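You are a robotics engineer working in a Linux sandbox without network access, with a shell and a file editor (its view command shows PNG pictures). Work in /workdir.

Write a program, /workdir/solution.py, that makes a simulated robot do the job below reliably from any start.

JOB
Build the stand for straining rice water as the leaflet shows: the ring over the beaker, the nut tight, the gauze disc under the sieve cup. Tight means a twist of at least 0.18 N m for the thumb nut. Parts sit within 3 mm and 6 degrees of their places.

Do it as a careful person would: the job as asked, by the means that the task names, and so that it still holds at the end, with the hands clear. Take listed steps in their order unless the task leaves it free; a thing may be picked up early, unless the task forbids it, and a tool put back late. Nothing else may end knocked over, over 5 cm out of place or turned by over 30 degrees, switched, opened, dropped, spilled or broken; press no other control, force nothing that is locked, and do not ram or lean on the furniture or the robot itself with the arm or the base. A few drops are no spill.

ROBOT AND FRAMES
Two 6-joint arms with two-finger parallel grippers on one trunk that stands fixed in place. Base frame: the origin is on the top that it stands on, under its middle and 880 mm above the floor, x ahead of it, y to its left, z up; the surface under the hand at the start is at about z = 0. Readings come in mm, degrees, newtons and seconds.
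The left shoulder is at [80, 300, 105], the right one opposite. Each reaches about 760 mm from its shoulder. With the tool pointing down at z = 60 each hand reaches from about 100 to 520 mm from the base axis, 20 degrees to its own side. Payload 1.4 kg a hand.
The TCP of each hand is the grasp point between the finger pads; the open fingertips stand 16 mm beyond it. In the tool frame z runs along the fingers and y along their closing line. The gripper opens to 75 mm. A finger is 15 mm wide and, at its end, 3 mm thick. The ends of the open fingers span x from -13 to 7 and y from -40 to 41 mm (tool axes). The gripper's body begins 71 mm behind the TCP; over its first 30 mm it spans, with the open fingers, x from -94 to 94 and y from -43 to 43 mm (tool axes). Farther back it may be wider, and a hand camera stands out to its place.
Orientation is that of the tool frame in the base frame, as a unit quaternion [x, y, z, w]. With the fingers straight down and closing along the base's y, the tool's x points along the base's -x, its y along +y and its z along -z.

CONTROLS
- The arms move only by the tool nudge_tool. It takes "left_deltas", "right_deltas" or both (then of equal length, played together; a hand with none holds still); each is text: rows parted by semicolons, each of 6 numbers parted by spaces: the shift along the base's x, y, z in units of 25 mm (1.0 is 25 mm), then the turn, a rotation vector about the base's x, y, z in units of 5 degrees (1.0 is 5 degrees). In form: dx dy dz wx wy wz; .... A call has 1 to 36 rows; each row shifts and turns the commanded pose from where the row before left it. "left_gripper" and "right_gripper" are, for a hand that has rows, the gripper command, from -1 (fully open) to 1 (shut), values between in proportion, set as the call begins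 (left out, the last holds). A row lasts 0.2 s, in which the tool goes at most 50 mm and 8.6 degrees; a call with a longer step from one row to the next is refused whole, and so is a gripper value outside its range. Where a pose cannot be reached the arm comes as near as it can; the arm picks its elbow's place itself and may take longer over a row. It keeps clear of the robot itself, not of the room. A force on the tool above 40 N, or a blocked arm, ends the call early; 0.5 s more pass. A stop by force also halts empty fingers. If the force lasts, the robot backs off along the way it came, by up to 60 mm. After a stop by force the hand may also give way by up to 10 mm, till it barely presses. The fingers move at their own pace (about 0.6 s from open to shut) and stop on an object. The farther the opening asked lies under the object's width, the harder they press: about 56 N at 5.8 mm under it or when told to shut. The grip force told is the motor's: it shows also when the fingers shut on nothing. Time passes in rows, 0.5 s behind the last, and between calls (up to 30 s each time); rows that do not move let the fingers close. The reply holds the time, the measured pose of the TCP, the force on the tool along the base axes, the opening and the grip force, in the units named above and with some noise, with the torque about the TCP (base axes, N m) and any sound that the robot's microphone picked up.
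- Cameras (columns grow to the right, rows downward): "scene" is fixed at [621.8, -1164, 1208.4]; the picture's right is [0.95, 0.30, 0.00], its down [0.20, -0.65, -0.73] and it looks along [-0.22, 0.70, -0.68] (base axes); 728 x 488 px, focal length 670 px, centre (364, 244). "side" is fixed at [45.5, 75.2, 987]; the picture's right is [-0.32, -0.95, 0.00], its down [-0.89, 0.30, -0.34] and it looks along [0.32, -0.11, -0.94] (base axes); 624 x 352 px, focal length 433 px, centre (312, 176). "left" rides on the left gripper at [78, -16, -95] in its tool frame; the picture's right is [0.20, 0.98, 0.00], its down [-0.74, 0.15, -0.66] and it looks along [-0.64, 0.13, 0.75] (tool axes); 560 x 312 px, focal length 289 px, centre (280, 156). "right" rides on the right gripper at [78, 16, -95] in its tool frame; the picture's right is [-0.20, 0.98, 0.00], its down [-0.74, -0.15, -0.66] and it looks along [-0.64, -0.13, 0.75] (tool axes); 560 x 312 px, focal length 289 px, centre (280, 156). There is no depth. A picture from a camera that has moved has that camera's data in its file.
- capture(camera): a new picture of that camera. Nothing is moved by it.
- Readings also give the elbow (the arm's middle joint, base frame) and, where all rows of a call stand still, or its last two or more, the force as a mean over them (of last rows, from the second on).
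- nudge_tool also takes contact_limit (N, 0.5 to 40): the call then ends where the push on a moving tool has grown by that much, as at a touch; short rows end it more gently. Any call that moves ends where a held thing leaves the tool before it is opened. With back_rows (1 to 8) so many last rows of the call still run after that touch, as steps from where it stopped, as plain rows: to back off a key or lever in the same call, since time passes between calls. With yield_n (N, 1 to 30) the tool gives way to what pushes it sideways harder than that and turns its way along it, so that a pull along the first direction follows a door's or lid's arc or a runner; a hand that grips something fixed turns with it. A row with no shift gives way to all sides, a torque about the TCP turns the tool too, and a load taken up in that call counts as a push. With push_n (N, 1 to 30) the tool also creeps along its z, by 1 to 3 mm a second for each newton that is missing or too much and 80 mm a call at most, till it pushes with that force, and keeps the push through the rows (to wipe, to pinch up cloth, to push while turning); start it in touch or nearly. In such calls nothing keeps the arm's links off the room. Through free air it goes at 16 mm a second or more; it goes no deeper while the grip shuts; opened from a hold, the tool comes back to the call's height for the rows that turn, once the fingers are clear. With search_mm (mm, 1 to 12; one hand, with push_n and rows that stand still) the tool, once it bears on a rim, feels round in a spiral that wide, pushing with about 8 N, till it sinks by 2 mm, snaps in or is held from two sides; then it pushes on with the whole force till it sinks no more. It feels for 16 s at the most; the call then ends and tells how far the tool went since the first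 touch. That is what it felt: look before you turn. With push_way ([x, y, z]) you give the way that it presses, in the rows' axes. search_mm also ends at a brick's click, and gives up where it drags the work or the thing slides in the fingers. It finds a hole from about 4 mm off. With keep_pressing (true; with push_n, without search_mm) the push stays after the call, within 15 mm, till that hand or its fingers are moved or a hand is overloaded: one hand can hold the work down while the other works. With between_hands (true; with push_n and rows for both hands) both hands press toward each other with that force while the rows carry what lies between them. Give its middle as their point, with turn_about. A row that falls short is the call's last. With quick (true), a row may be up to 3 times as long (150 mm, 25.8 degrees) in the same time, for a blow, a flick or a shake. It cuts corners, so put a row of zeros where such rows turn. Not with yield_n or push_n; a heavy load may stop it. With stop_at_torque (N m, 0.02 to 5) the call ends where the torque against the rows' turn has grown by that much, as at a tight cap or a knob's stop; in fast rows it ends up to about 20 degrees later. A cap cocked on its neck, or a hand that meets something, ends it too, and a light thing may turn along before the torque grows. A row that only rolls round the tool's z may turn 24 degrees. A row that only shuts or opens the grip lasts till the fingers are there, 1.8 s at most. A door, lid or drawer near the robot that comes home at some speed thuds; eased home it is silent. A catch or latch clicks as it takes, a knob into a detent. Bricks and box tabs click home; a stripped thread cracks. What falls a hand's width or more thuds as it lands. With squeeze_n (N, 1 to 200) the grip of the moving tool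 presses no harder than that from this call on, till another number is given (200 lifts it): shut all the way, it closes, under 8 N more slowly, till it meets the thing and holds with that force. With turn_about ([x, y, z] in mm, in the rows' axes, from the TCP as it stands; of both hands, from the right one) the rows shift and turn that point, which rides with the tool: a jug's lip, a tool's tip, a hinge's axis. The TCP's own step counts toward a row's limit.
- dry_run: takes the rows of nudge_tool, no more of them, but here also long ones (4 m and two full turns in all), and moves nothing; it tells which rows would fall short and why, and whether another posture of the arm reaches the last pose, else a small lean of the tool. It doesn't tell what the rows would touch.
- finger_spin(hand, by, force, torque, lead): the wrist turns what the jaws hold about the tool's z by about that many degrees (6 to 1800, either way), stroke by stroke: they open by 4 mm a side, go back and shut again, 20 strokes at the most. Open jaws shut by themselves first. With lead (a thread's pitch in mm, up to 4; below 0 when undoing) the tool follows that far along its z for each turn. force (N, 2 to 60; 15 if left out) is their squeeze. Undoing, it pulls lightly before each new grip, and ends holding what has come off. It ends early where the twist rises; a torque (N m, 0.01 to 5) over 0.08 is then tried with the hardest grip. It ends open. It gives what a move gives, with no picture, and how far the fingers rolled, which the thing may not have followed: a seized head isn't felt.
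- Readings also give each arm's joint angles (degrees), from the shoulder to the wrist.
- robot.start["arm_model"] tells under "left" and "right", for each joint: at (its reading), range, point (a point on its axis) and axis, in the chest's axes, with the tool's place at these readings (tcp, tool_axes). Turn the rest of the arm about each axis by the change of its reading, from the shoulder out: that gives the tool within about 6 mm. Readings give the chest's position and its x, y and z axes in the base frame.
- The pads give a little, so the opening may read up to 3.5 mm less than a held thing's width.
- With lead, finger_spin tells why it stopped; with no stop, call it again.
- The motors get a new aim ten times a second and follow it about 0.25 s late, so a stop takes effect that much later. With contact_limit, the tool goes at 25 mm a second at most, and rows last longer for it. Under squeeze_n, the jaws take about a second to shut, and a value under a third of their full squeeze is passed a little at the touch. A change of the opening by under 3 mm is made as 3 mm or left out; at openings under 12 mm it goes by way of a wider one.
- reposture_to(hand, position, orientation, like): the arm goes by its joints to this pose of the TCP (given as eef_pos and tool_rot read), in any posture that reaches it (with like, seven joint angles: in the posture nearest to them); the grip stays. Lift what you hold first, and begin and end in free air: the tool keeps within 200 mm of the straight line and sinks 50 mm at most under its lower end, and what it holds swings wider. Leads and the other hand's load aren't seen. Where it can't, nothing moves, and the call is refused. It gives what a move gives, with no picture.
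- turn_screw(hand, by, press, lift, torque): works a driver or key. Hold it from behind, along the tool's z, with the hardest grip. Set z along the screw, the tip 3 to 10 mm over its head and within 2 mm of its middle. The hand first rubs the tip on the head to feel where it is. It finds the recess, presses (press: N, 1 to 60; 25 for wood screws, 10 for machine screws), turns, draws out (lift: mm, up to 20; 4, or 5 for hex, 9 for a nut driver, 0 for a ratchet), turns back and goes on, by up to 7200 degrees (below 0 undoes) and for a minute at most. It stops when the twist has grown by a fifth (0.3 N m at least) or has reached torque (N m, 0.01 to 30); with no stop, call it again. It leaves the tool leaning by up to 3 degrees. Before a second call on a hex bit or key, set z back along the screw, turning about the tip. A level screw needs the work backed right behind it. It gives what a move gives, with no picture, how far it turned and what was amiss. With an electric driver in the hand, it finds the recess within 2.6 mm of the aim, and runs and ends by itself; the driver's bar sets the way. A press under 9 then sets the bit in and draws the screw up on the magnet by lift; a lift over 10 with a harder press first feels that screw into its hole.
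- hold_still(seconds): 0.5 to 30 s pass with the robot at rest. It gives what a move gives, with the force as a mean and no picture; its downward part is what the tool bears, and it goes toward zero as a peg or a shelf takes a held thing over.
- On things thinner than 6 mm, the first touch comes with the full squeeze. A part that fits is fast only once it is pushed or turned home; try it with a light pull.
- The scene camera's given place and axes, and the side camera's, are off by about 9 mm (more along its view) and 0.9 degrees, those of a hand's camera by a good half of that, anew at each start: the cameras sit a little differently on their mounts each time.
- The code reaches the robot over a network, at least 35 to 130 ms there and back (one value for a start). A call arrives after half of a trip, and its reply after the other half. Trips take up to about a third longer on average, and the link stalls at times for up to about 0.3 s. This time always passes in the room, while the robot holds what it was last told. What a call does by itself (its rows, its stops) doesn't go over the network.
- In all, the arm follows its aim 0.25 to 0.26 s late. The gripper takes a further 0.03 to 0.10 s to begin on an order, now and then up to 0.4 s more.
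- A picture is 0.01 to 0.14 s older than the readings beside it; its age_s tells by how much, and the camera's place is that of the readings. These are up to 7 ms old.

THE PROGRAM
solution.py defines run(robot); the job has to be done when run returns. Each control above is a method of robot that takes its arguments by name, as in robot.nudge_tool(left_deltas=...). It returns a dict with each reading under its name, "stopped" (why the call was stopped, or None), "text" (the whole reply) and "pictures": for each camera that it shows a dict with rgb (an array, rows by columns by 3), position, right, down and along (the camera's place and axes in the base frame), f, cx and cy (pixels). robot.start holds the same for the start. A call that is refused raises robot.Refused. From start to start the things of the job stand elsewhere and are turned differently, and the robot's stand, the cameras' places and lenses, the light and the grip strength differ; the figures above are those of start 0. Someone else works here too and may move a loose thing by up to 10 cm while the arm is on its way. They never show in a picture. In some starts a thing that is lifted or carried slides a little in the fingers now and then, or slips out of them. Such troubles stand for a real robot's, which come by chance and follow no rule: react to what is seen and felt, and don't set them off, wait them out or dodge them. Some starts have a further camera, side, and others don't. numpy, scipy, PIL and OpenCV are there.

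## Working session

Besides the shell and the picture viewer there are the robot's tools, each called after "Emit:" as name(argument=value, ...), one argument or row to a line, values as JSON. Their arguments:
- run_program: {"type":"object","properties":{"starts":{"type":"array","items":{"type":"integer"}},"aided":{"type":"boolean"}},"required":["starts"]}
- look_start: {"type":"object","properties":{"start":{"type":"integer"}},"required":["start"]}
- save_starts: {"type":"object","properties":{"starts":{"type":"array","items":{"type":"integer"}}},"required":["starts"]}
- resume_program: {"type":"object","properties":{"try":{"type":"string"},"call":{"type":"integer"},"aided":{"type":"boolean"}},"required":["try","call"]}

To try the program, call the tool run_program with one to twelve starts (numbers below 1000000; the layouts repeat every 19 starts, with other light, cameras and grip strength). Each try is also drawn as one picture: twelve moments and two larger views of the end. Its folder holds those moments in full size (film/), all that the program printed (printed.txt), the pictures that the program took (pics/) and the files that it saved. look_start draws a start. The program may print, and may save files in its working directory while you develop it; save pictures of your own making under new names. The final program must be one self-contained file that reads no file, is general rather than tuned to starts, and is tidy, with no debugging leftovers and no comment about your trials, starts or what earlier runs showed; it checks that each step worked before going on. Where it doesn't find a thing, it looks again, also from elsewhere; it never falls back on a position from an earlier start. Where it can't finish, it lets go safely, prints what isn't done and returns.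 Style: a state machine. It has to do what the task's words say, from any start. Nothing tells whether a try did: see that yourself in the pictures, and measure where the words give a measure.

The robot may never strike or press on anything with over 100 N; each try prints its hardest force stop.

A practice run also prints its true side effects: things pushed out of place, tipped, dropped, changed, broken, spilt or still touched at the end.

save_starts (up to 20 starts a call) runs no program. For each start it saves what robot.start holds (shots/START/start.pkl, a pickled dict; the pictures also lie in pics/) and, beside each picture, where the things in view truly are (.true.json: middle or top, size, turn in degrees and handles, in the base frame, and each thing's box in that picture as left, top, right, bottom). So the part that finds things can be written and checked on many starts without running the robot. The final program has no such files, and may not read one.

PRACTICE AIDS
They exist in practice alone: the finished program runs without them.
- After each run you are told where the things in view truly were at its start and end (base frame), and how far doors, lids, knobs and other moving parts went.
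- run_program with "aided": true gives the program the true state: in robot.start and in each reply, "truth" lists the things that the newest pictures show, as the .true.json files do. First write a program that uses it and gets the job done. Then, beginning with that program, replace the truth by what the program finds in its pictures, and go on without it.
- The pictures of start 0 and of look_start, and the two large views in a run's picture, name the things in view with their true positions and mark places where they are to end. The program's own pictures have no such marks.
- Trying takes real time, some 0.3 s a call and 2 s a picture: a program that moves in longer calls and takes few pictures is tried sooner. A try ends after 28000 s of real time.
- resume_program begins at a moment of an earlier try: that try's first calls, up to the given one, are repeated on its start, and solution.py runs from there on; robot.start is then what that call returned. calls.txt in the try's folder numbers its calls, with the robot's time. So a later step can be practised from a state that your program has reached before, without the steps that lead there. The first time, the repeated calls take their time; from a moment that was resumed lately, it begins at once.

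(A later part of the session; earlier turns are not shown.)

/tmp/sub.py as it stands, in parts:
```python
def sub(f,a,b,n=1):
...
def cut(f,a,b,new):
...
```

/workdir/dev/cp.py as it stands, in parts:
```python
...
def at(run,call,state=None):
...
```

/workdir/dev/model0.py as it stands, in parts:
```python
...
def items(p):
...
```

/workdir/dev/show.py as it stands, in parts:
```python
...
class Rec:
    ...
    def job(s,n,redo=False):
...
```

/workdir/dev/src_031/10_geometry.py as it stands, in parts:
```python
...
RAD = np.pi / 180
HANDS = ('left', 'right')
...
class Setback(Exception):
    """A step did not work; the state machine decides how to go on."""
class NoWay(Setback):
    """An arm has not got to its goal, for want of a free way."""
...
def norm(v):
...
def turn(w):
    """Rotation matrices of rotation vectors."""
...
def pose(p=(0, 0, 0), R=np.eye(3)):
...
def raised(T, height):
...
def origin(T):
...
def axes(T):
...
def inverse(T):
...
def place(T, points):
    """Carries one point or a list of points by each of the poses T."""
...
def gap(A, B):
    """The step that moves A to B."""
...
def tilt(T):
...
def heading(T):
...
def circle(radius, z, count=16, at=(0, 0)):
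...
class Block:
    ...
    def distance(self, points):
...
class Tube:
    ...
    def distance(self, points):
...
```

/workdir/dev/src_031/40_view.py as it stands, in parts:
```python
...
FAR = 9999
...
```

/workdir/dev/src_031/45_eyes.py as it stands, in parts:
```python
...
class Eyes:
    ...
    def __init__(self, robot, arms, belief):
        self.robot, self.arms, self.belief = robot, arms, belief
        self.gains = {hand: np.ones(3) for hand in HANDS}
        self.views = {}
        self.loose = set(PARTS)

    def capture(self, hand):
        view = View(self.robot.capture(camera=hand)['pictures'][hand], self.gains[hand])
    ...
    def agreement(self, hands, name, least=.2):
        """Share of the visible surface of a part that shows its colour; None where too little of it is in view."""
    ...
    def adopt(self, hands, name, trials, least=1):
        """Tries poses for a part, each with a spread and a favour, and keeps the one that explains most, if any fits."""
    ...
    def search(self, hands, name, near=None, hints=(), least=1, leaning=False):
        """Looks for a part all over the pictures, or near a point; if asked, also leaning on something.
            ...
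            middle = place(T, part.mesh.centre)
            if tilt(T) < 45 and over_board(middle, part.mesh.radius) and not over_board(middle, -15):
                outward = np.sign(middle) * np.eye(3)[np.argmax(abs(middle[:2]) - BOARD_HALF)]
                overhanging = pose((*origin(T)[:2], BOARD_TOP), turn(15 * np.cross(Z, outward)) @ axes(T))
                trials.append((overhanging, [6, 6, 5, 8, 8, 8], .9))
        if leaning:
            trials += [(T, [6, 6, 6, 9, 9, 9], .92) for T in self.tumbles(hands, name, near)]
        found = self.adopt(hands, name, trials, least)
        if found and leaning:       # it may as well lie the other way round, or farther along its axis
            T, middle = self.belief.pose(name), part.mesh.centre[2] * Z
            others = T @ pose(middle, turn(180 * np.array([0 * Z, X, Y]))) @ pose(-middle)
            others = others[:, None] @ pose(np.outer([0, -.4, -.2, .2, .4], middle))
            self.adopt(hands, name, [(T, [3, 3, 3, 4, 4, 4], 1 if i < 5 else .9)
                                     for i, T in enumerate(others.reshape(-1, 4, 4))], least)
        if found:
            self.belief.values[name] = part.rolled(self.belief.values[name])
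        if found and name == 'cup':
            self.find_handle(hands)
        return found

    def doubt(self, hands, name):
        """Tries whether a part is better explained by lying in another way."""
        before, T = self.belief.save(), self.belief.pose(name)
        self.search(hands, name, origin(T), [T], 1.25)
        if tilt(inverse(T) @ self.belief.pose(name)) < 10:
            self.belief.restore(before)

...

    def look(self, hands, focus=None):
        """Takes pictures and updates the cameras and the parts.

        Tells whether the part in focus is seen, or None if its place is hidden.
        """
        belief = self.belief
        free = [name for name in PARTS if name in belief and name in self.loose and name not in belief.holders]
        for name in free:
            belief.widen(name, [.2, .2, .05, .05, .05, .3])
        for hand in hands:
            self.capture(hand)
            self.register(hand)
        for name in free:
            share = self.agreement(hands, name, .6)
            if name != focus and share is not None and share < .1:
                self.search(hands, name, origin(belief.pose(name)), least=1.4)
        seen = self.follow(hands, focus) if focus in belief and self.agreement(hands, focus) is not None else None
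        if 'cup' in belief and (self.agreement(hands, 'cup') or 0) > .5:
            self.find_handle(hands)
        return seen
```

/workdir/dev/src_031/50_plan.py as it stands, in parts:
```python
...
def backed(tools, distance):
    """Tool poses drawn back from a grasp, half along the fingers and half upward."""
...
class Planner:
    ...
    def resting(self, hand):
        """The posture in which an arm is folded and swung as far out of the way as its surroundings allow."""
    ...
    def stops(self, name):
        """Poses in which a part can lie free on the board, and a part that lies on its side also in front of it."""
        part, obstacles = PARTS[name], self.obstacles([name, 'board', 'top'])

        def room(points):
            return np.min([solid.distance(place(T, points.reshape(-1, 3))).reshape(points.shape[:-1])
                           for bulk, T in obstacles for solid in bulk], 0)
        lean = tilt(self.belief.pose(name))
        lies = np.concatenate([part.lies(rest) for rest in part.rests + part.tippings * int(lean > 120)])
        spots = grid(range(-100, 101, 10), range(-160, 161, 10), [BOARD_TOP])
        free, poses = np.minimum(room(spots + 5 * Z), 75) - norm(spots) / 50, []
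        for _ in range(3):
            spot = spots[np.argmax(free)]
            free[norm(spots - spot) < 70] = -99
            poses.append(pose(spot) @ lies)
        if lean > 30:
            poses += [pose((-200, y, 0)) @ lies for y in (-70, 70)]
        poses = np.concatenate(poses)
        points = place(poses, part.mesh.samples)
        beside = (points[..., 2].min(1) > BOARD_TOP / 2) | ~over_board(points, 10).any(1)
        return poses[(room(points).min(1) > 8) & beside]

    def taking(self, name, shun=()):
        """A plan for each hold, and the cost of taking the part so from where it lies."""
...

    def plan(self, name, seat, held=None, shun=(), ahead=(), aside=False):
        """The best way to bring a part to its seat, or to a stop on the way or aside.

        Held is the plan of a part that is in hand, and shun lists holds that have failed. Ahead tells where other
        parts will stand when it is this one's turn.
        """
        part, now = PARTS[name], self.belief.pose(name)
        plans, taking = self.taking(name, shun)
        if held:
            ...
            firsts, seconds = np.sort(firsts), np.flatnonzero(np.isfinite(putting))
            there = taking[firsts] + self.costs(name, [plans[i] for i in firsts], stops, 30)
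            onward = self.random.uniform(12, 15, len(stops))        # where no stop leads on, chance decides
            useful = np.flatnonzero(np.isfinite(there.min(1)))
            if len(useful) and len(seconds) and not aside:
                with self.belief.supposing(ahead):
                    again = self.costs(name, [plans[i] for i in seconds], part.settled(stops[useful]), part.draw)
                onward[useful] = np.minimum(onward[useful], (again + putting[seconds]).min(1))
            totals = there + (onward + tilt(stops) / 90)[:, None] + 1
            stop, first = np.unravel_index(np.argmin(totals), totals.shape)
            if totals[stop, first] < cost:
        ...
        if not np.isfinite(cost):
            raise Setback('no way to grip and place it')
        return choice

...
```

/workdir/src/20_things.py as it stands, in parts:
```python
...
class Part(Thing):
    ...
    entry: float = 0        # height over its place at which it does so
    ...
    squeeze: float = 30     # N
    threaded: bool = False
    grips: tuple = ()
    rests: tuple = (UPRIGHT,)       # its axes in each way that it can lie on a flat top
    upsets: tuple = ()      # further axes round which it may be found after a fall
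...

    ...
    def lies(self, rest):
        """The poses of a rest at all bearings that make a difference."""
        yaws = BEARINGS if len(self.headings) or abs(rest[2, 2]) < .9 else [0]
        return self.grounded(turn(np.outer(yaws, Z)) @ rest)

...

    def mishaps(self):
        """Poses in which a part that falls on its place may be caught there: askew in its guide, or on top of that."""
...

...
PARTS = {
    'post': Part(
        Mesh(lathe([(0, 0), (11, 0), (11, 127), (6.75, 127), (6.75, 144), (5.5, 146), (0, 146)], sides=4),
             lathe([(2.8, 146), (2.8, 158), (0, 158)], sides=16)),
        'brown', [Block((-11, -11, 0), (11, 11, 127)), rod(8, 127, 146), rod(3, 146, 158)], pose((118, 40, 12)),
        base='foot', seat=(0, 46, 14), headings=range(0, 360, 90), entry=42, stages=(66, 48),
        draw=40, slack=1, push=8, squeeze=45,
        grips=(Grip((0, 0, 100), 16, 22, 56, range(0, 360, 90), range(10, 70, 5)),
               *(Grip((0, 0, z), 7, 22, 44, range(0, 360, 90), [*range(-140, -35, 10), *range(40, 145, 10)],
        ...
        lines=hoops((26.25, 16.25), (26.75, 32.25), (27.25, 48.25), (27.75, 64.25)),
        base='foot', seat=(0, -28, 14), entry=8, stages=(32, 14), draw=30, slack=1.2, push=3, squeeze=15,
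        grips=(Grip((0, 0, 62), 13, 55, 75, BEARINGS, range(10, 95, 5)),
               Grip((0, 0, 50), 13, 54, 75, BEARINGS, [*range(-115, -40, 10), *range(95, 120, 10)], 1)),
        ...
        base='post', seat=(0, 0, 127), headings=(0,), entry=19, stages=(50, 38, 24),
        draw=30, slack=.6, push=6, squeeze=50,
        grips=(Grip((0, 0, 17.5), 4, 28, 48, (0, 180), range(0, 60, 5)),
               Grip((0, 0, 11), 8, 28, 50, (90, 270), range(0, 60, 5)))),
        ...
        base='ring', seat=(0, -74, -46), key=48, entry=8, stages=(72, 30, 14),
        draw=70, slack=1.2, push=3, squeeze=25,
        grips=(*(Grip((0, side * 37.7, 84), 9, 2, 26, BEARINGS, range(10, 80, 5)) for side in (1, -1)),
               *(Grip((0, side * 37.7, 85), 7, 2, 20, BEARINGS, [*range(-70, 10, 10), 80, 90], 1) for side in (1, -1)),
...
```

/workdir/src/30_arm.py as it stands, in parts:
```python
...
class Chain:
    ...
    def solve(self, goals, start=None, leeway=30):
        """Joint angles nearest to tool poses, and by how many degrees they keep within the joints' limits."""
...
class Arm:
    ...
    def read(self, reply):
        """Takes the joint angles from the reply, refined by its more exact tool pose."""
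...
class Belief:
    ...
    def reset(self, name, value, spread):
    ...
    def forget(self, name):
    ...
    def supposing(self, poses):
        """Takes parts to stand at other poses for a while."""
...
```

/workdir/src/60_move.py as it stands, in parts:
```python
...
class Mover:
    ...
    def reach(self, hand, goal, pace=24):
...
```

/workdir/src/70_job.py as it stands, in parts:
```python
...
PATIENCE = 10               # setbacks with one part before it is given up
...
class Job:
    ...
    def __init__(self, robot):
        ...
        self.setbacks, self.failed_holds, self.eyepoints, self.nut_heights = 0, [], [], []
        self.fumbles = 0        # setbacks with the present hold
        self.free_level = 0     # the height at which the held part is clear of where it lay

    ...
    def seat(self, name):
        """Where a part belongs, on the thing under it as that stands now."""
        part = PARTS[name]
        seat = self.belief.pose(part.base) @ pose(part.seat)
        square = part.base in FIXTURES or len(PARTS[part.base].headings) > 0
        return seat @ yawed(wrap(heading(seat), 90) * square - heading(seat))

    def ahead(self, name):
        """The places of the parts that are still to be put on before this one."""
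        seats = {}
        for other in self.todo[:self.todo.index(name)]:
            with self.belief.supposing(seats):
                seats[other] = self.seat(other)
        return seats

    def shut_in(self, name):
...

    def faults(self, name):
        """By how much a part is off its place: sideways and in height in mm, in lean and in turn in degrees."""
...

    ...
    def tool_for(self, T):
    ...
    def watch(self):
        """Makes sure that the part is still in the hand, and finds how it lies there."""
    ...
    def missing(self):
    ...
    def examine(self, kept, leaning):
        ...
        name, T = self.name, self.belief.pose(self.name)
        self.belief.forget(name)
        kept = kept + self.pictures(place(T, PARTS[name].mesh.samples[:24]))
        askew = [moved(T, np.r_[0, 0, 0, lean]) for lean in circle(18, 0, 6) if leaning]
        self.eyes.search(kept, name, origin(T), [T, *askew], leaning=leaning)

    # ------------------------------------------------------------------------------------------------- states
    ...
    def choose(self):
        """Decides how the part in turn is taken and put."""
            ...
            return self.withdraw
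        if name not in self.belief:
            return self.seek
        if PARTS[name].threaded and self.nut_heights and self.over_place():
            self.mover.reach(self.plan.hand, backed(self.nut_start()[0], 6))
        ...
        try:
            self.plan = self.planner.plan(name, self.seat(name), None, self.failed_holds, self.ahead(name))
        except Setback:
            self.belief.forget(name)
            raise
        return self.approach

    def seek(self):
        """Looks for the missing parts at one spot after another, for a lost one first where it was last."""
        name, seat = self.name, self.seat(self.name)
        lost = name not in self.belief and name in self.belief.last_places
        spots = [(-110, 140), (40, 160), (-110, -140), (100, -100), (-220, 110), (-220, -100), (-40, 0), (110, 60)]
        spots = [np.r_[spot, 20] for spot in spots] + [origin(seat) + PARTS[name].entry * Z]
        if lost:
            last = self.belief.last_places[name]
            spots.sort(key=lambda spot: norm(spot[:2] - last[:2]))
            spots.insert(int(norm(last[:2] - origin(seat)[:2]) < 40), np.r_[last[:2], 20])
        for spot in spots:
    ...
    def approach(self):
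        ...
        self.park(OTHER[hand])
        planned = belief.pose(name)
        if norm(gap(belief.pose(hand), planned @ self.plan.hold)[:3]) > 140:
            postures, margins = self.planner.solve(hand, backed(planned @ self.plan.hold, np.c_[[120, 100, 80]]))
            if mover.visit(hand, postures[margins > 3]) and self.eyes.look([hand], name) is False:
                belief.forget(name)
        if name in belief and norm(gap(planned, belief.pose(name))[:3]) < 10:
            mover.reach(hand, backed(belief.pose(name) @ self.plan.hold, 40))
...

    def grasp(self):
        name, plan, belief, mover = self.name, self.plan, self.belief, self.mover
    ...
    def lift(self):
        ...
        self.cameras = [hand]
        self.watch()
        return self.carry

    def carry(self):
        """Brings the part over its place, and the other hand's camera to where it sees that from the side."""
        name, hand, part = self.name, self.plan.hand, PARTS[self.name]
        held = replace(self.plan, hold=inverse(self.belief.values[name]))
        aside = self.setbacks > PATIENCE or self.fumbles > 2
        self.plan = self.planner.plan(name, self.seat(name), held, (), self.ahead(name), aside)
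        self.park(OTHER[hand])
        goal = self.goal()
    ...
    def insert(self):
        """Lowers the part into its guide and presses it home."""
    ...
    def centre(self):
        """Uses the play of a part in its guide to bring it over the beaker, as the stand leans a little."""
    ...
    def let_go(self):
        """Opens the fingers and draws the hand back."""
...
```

```bash
cd /workdir && cp -r src dev/src_032 && cat > /tmp/e.py <<'E'
exec(open('/workdir/dev/sub.py').read())
# --- things
sub('20','''    threaded: bool = False
''','''    threaded: bool = False
    showing: float = .55    # least share of it that shows its colour where it truly lies
''')
sub('20','''draw=30, slack=1.2, push=3, squeeze=15,
''','''draw=30, slack=1.2, push=3, squeeze=15, showing=.15,
''')
sub('20','''draw=30, slack=.6, push=6, squeeze=50,
''','''draw=30, slack=.6, push=6, squeeze=50, showing=.25,
''')
sub('20','''draw=40, slack=1, push=8, squeeze=45,
''','''draw=40, slack=1, push=8, squeeze=45, showing=.3,
''')
sub('20','''draw=70, slack=1.2, push=3, squeeze=25,
''','''draw=70, slack=1.2, push=3, squeeze=25, showing=.3,
''')
sub('20','abs(rest[2, 2]) < .9 else','abs(rest[2, 2]) < .99 else')
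sub('20','''    def mishaps(self):''','''    def turned(self, T, turns):
        """Poses in which the part is turned about its middle."""
        return T @ pose(self.mesh.centre[2] * Z, turn(turns)) @ pose(-self.mesh.centre[2] * Z)

    def lookalikes(self, T):
        """Poses that may be taken for this one: the other way round, along its axis, and for a small part any turn."""
        if self.mesh.radius < 20:
            counts = 7, 12, 14, 14, 12, 7
            return self.turned(T, np.vstack([0 * Z, 180 * Y, *map(circle, range(25, 156, 26), [0] * 6, counts)]))
        shifts = pose(np.outer([0, -.4, -.2, .2, .4], self.mesh.centre[2] * Z))
        return (self.turned(T, 180 * np.array([0 * Z, X, Y]))[:, None] @ shifts).reshape(-1, 4, 4)

    def mishaps(self):''')
# --- eyes
cut('45','''        if found and leaning:       # it may as well''','''        if found:
            self.belief.values[name] = part.rolled''','''        if found and leaning:
            T = self.belief.pose(name)
            spread = [3, 3, 3, *[8 if part.mesh.radius < 20 else 4] * 3]
            self.adopt(hands, name, [(other, spread, 1 if tilt(inverse(T) @ other) < 5 or spread[3] > 4 else .9)
                                     for other in part.lookalikes(T)], least)
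''')
sub('45','''self.search(hands, name, origin(T), [T], 1.25)''','''self.search(hands, name, origin(T), [T, PARTS[name].turned(T, 180 * Y)], 1.25)''')
sub('45','''            share = self.agreement(hands, name, .6)
            if name != focus and share is not None and share < .1:
                self.search(hands, name, origin(belief.pose(name)), least=1.4)
''','''            if name != focus:
                self.confirm(hands, name)
''')
sub('45','''    def look(self, hands, focus=None):''','''    def confirm(self, hands, name):
        """Looks for a loose part that doesn't show where it lay, and forgets it if it is plainly gone."""
        share, least, T = self.agreement(hands, name, .4), PARTS[name].showing, self.belief.pose(name)
        if share is None or share > least or self.search(hands, name, origin(T), [T], 1.4):
            return
        if share < least / 2 and self.agreement(hands, name, .6) is not None:
            self.belief.forget(name)
            self.strayed = True

    def look(self, hands, focus=None):''')
sub('45','''        self.loose = set(PARTS)
''','''        self.loose = set(PARTS)
        self.strayed = False    # whether a loose part has gone since the last search of the board
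''')
# --- plan
sub('50','''        lean = tilt(self.belief.pose(name))
        lies = np.concatenate([part.lies(rest) for rest in part.rests + part.tippings * int(lean > 120)])
''','''        now = self.belief.pose(name)
        lean, askew = tilt(now), abs(tilt(pose(R=part.rests)) - tilt(now)).min() > 8
        rests = part.rests + part.tippings * int(lean > 120) + (axes(now),) * int(askew)
        lies = np.concatenate([part.lies(rest) for rest in rests])
''')
sub('50','''            totals = there + (onward + tilt(stops) / 90)[:, None] + 1
''','''            falls = abs(tilt(pose(R=part.rests + part.tippings)) - tilt(stops)[:, None]).min(1)
            totals = there + (onward + tilt(stops) / 90 + np.minimum(falls, 4))[:, None] + 1
''')
# --- job
sub('70','''        seat = self.belief.pose(part.base) @ pose(part.seat)
''','''        seat = (self.seat if part.base in self.todo else self.belief.pose)(part.base) @ pose(part.seat)
''')
sub('70','''"""Where a part belongs, on the thing under it as that stands now."""''','''"""Where a part belongs, on the thing under it as that stands or is going to stand."""''')
sub('70','''        seats = {}
        for other in self.todo[:self.todo.index(name)]:
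            with self.belief.supposing(seats):
                seats[other] = self.seat(other)
        return seats
''','''        return {other: self.seat(other) for other in self.todo[:self.todo.index(name)]}
''')
sub('70','''    def faults(self, name):''','''    def in_the_way(self, name):
        """The loose part, if any, that keeps the hands from this one."""
        if name not in self.belief or np.isfinite(self.planner.taking(name)[1].min()):
            return None
        for other in self.todo:
            if other != name and other in self.belief and np.isfinite(self.planner.taking(other)[1].min()):
                with self.belief.supposing({other: pose(-FAR * Z)}):
                    if np.isfinite(self.planner.taking(name)[1].min()):
                        return other
        return None

    def disturbed(self):
        """Whether a part that lay free when the plan was made has gone or shifted since."""
        return any(name not in self.belief or (norm(gap(T, self.belief.pose(name)).reshape(2, 3)) > (6, 8)).any()
                   for name, T in self.layout.items())

    def make_plan(self, held=None, aside=False):
        name, belief = self.name, self.belief
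        self.layout = {other: belief.pose(other) for other in self.todo
                       if other in belief and other not in belief.holders}
        self.plan = self.planner.plan(name, self.seat(name), held, self.failed_holds, self.ahead(name), aside)

    def faults(self, name):''')
sub('70','''        self.fumbles = 0        # setbacks''','''        self.layout = {}        # where the loose parts lay when the plan was made
        self.fumbles = 0        # setbacks''')
sub('70','''        if name not in self.belief:
            return self.seek
        if PARTS[name].threaded and self.nut_heights''','''        if name not in self.belief or self.eyes.strayed and self.missing():
            return self.seek
        if PARTS[name].threaded and self.nut_heights''')
sub('70','''        try:
            self.plan = self.planner.plan(name, self.seat(name), None, self.failed_holds, self.ahead(name))
        except Setback:
            self.belief.forget(name)
            raise
''','''        self.name = self.in_the_way(name) or name
        try:
            self.make_plan(aside=self.name != name and self.name == self.todo[0])
        except Setback:
            self.belief.forget(self.name)
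            raise
''')
sub('70','''        name, seat = self.name, self.seat(self.name)
        lost = name not in self.belief and name in self.belief.last_places
''','''        name, seat, self.eyes.strayed = self.name, self.seat(self.name), False
        lost = name not in self.belief and name in self.belief.last_places
''')
sub('70','''        if lost:
            last = self.belief.last_places[name]
            spots.sort(key=lambda spot: norm(spot[:2] - last[:2]))
            spots.insert(''','''        last = self.belief.last_places.get(name if lost else self.missing()[0])
        if last is not None:
            spots.sort(key=lambda spot: norm(spot[:2] - last[:2]))
            spots.insert(''')
cut('70','''        if name in belief and norm(gap(planned, belief.pose(name))[:3]) < 10:''','''    def grasp(self):''','''        if name in belief and not self.disturbed():
            mover.reach(hand, backed(belief.pose(name) @ self.plan.hold, 40))
            if self.eyes.look([hand], name) is False:
                belief.forget(name)
            else:
                self.eyes.doubt([hand], name)
        return self.choose if self.disturbed() else self.grasp

''')
sub('70','''        planned = belief.pose(name)
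        if norm(gap(belief.pose(hand), planned @ self.plan.hold)[:3]) > 140:
            postures, margins = self.planner.solve(hand, backed(planned @ self.plan.hold, np.c_[[120, 100, 80]]))
''','''        hold = belief.pose(name) @ self.plan.hold
        if norm(gap(belief.pose(hand), hold)[:3]) > 140:
            postures, margins = self.planner.solve(hand, backed(hold, np.c_[[120, 100, 80]]))
''')
sub('70','''        if name in belief and not self.disturbed():''','''        if not self.disturbed():''')
sub('70','''                belief.forget(name)
                raise Setback('lost from sight')
''','''                belief.forget(name)
            if height and self.disturbed():
                self.let_go()
                return self.choose
''')
sub('70','''        aside = self.setbacks > PATIENCE or self.fumbles > 2
        self.plan = self.planner.plan(name, self.seat(name), held, (), self.ahead(name), aside)
''','''        self.make_plan(held, self.setbacks > PATIENCE or self.fumbles > 2)
''')
sub('70','''        self.watch()
        goal = self.tool_for(raised(self.goal(), 8))
''','''        self.watch()
        if self.disturbed():
            return self.carry
        goal = self.tool_for(raised(self.goal(), 8))
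''')
sub('70','''self.make_plan(aside=self.name != name and self.name == self.todo[0])''','''self.make_plan()''')
E
python3 /tmp/e.py && python3 build.py && cat dev/sub.py && grep -n "def circle" -A4 src/10_geometry.py && grep -n "def gap" -A4 src/10_geometry.py
```

```text
2548 lines
def sub(f,a,b,n=1):
    f='/workdir/'+f if f.startswith('dev') else next(iter(__import__('glob').glob('/workdir/src/%s*'%f)))
    s=open(f).read(); assert a in s,(f,a); assert n==0 or s.count(a)==1,('many',a); open(f,'w').write(s.replace(a,b))
def cut(f,a,b,new):
    f='/workdir/'+f if f.startswith('dev') else next(iter(__import__('glob').glob('/workdir/src/%s*'%f)))
    s=open(f).read(); i=s.index(a); j=s.index(b,i+1) if b else len(s); open(f,'w').write(s[:i]+new+s[j:])
145:def circle(radius, z, count=16, at=(0, 0)):
146-    a = (np.arange(count) + .5) * 2 * np.pi / count
147-    return np.c_[at[0] + radius * np.cos(a), at[1] + radius * np.sin(a), np.full(count, z)]
148-
149-
109:def gap(A, B):
110-    """The step that moves A to B."""
111-    return np.concatenate([origin(B) - origin(A), rotvec(axes(B) @ np.swapaxes(axes(A), -1, -2))], -1)
112-
113-
```

```bash
cd /workdir && cat > /tmp/e.py <<'E'
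exec(open('/workdir/dev/sub.py').read())
cut('20','''    def lookalikes(self, T):''','''    def mishaps(self):''','''    def lookalikes(self, T):
        """Trials of poses that may be taken for this one: reversed or farther along, and for a small part any turn."""
        if self.mesh.radius < 20:
            turns = [circle(lean, 0, round(14 * np.sin(lean * RAD))) for lean in range(25, 156, 26)]
            return [(other, [3, 3, 3, 8, 8, 8], 1) for other in self.turned(T, np.vstack([0 * Z, 180 * Y, *turns]))]
        return [(self.turned(T, 180 * axis) @ pose(shift * self.mesh.centre[2] * Z), [3, 3, 3, 4, 4, 4], favour)
                for axis, favour in ((0 * Z, 1), (X, .9), (Y, .9)) for shift in (0, -.4, -.2, .2, .4)]

''')
cut('45','''        if found and leaning:
''','''        if found:
            self.belief.values[name] = part.rolled''','''        if found and leaning:
            self.adopt(hands, name, part.lookalikes(self.belief.pose(name)), least)
''')
cut('70','''    def in_the_way(self, name):''','''    def disturbed(self):''','''    def in_the_way(self, name):
        """Yields the loose parts that keep the hands from this one."""
        def at_hand():
            return np.isfinite(self.planner.taking(name)[1].min())
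        for other in [] if at_hand() else set(self.todo) - {name, *self.missing()}:
            with self.belief.supposing({other: pose(-FAR * Z)}):
                blocking = at_hand()
            if blocking:
                yield other

''')
cut('70','''        self.name = self.in_the_way(name) or name
''','''    def seek(self):''','''        for self.name in itertools.chain([name], self.in_the_way(name)):
            with contextlib.suppress(NoWay):
                self.make_plan()
                return self.approach
        self.name = name
        self.belief.forget(name)
        raise Setback('no way to grip and place it')

''')
sub('50','''raise Setback('no way to grip and place it')''','''raise NoWay('no way to grip and place it')''')
sub('70','''            if height and self.disturbed():
                self.let_go()
                return self.choose
''','''            if height and self.disturbed():
                raise Setback('not where it was thought to be')
''')
sub('70','''        if self.disturbed():
            return self.carry
''','''        if self.disturbed():
            raise Setback('the other parts have moved')
''')
E
python3 /tmp/e.py && python3 build.py; export OMP_NUM_THREADS=1 OPENBLAS_NUM_THREADS=1; rm -f dev/found/032*; (python3 dev/lost2.py 032_start65 nut 227 232; python3 dev/lost2.py 032_start65 nut 237 242 227 232;  python3 dev/why.py 032_start65 ) & cat > /tmp/t.py <<'E'
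exec(open("/workdir/dev/lost.py").read().rsplit("if __name__",1)[0])
for run,calls in(('032_start64',(231,233,238)),('031_start58',(204,209))):
  R=Rec(run)
  for c in calls:
    n=R.at(c); n['eyes'].setdefault('strayed',False); t0=time.time(); j=R.job(n,True); k='cup' if '64' in run else 'disc'
    print(run,c,j.out,j.missing(),k in j.belief and (place(j.belief.pose(k),PARTS[k].mesh.centre),heading(j.belief.pose(k))),'%.0fs'%(time.time()-t0))
    if c==233:
        j.todo=j.todo[3:]; j.name='nut'; j.belief.reset('nut',pose((125,-132,12)),np.ones(6))
        for h in HANDS: j.arms[h].reading=j.planner.resting(h)
        print(j.choose().__name__,j.name,j.plan.hand,j.plan.stop is not None and origin(j.plan.stop),'%.0fs'%(time.time()-t0))
E
python3 /tmp/t.py; wait
```

```text
2543 lines
032_start64 231 False [] (array([  30.3, -152.4,   28.9]), np.float64(0.3941897262599701)) 2s
032_start64 233 None ['nut'] (array([  78.5, -130.6,   29. ]), np.float64(-1.0979622556187834)) 1s
approach nut right False 4s
032_start64 238 None ['nut'] (array([  78.6, -130.8,   28.9]), np.float64(-0.7412014797447357)) 1s
031_start58 204 True [] (array([ -9.3, 128.7,  20.9]), np.float64(-0.36017837573383626)) 1s
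031_start58 209 True [] (array([ -9.5, 128.7,  21. ]), np.float64(-0.08726818269835881)) 1s
032_start65 nut [-36. -81.  27.] 145 ok  e1 t143 (array([-36.2, -81.6,  26.3]), np.float64(1.8998455354377806)) 11s
032_start65 nut [-36. -81.  27.] 145 ok  e1 t145 (array([-36.5, -81.5,  26.5]), np.float64(1.9180359378136196)) 21s
032_start65 nut [-36. -82.  26.] axis [ 0.6  0.2 -0.8]:[-0.6 -0. ] r8.5 19>25 [-200.   70.] t180 | l8.5 30>49 [-77. -96.] t102 | r11 15>75 direct 19s
032_start65 nut [-36. -82.  26.] axis [ 0.5  0.2 -0.8]:[-0.6  0. ] r8.5 24>25 [-200.   70.] t180 | l8.5 30>49 [-77. -96.] t102 | r11 15>75 direct 20s
```

```bash
cd /workdir && cat > /tmp/e.py <<'E'
exec(open('/workdir/dev/sub.py').read())
cut('70','''    def in_the_way(self, name):''','''    def disturbed(self):''','''    def candidates(self, name):
        """Yields the loose parts that lie over this one, then itself, then those that keep the hands from it."""
        belief = self.belief
        others = [other for other in self.todo if other != name and other in belief]
        lifted = place(raised(belief.pose(name), np.c_[8:30:3]), PARTS[name].mesh.samples).reshape(-1, 3)
        for other in others:
            if any((solid.distance(place(inverse(belief.pose(other)), lifted)) <= 0).sum() > 8
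                   for solid in PARTS[other].bulk):
                yield other
        yield name
        for other in [] if self.planner.at_hand(name) else others:
            with belief.supposing({other: pose(-FAR * Z)}):
                blocking = self.planner.at_hand(name)
            if blocking:
                yield other

''')
sub('70','itertools.chain([name], self.in_the_way(name))','self.candidates(name)')
sub('50','''    def plan(self, name, seat''','''    def at_hand(self, name):
        return np.isfinite(self.taking(name)[1].min())

    def plan(self, name, seat''')
E
python3 /tmp/e.py && python3 build.py; export OMP_NUM_THREADS=1 OPENBLAS_NUM_THREADS=1; python3 /tmp/t.py; sed -n 79,81p src/10_geometry.py; sed -n 172,232p src/10_geometry.py
```

```text
2552 lines
032_start64 231 False [] (array([  30.3, -152.4,   28.9]), np.float64(0.3941897262599701)) 2s
032_start64 233 None ['nut'] (array([  78.5, -130.6,   29. ]), np.float64(-1.0979622556187834)) 1s
approach cup right [-100.  130.   12.] 5s
032_start64 238 None ['nut'] (array([  78.6, -130.8,   28.9]), np.float64(-0.7412014797447357)) 2s
031_start58 204 True [] (array([ -9.3, 128.7,  20.9]), np.float64(-0.36017837573383626)) 1s
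031_start58 209 True [] (array([ -9.5, 128.7,  21. ]), np.float64(-0.08726818269835881)) 1s
def raised(T, height):
    return pose(Z * height) @ T

class Mesh:
    """Quad mesh that gives a thing's outline in a picture and tells what it hides."""

    def __init__(self, *solids):
        corners, quads, edges = [], [], []
        for solid in solids:
            rows, sides = solid.shape[:2]
            v = sum(map(len, corners)) + np.arange(rows * sides).reshape(rows, sides)
            q = sum(map(len, quads)) + np.arange((rows - 1) * sides).reshape(rows - 1, sides)
            w = np.roll(v, -1, 1)
            corners.append(solid.reshape(-1, 3))
            quads.append(np.stack([v[:-1], w[:-1], w[1:], v[1:]], -1).reshape(-1, 4))
            edges.append(np.stack([v[1:-1], w[1:-1], q[:-1], q[1:]], -1).reshape(-1, 4))
            edges.append(np.stack([v[:-1], v[1:], q, np.roll(q, 1, 1)], -1).reshape(-1, 4))
        self.corners, self.quads, self.edges = np.vstack(corners), np.vstack(quads), np.vstack(edges)
        c = self.corners[self.quads]
        cross = np.cross(c[:, 2] - c[:, 0], c[:, 3] - c[:, 1])
        self.normals, self.middles = unit(cross), c.mean(1)
        self.sharp = (self.normals[self.edges[:, 2]] * self.normals[self.edges[:, 3]]).sum(1) < .88
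        self.centre = (self.corners.min(0) + self.corners.max(0)) / 2
        self.radius = norm(self.corners - self.centre).max()
        rng = np.random.default_rng(0)
        picked = rng.choice(len(c), 96, p=norm(cross) / norm(cross).sum())
        self.samples = (c[picked] * rng.dirichlet(np.ones(4) / 2, 96)[..., None]).sum(1)

    def outline(self, eye):
        """Ends of the silhouette and crease edges seen from eye, and which of them are silhouettes."""
        front = ((eye - self.middles) * self.normals).sum(1) > 0
        a, b = front[self.edges[:, 2]], front[self.edges[:, 3]]
        use = (a != b) | (a & b & self.sharp)
        ends = np.where(a[use, None], self.edges[use, :2], self.edges[use, 1::-1])
        return self.corners[ends[:, 0]], self.corners[ends[:, 1]], (a != b)[use]


@dataclass
class Block:
    """Box for collision checks."""
    low: tuple
    high: tuple

    def distance(self, points):
        d = np.maximum(np.subtract(self.low, points), points - self.high)
        return norm(np.maximum(d, 0)) + np.minimum(d.max(-1), 0)


@dataclass
class Tube:
    """Upright tube for collision checks; solid where the inner radius is negative."""
    radii: tuple
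    heights: tuple
    at: tuple = (0, 0)

    def distance(self, points):
        r, z = np.hypot(points[..., 0] - self.at[0], points[..., 1] - self.at[1]), points[..., 2]
        a = np.maximum(self.radii[0] - r, r - self.radii[1])
        b = np.maximum(self.heights[0] - z, z - self.heights[1])
        return np.hypot(np.maximum(a, 0), np.maximum(b, 0)) + np.minimum(np.maximum(a, b), 0)


def rod(radius, z0, z1, at=(0, 0)):
    return Tube((-radius, radius), (z0, z1), at)
```

```bash
cd /workdir && for s in 62; do awk '/== insert .*(cone|cup|lid)/,/== advance/' runs/032_start$s/log.txt | sed 's/  */ /g; s/\[ /[/g; s/ \]/]/g; s/\. / /g; s/\.\]/]/g' | sed 's/|.*//; s/slip \[[^]]*\]//' | grep -v "jaws\|==\|DONE" | cut -c1-130; done
```

```text
530 dip/press (np.float64(8.587664453378778), 3) [-0.9 0.9 2.6 1.4 1 -0.1]
531 line l off [-0.5 -0.4 1.3 -0.3 -0 0.1] F [1.9 -2.8 1.9] w 4.6
533 dip/press (3,) [-1.3 -0.7 -0.2 -0.4 -0 0.1]
535 look rl cone True misfit [-1.2 -0.8 0.1 -0.5 0.3 0.3]  TRUE [19 -30 152] t1 y-91.0 err [-0.4 0.6 0] t0 
539 trim False 4 [-0.9 -1 -0.2 0.5 -0.4 -0.3]
541 line l off [1.4 0.1 8.5 -1.3 -1 0.6] F [0 0.5 -1.6] w 25.6
545 look rl cone True at [19.8 -27.8 106.3 0.5 0 -0.5] TRUE [20 -29 152] t1 y-91.0 err [-0.2 0.8 0.3] t0 
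680 dip/press (np.float64(9.10284178387451), 4) [-0.4 -2.4 5.8 0.9 1.3 -0.4]
681 line l off [0.4 -0.6 1 -0.2 0 0.2] F [2.3 -1.9 3.5] w 3.4
683 dip/press (4,) [-0.6 -0.9 -0.9 -0.3 -0 0.1]
685 look rl cup True misfit [0.3 0.2 0.3 -0.4 -0.1 0.1]  TRUE [19 -51 203] t1 y-88.0 err [-0 0 0.2] t0 
687 trim True 2 [-0.4 -0.5 0.3 0.2 -0.4 -0.2]
689 line l off [1.1 -0.6 2.7 -0.3 -0.6 -0.4] F [-2.6 1.7 -2.7] w 26.6
693 look rl cup True at [19.8 -28.1 185.9 0.5 0.4 -89.2] TRUE [20 -51 203] t1 y-89.0 err [0.1 0.6 -0.3] t1 
722 dip/press (np.float64(9.106575472803797), 4) [0.3 -1.4 1.4 1.2 1.4 0.2]
724 dip/press (4,) [-0.1 -1.1 0.5 1 1.4 0.2]
725 look l lid True misfit [0.3 -0.7 0.4 0.4 0.6 0.1]  TRUE [20 -30 229] t1 y-88.0 err [0.1 0.3 -0.4] t1 
729 trim True 4 [-0 -0.4 -0.5 0.6 -0.3 0.3]
731 line l off [1.8 -0.6 1 -0.2 -0.4 0.2] F [-2.6 1.6 -3.2] w 40.4
734 look l lid True at [18.4 -29.7 212.9 0.7 -0.2 1.2] TRUE [17 -32 229] t1 y-88.0 err [1.4 2.1 -0.6] t1 
```

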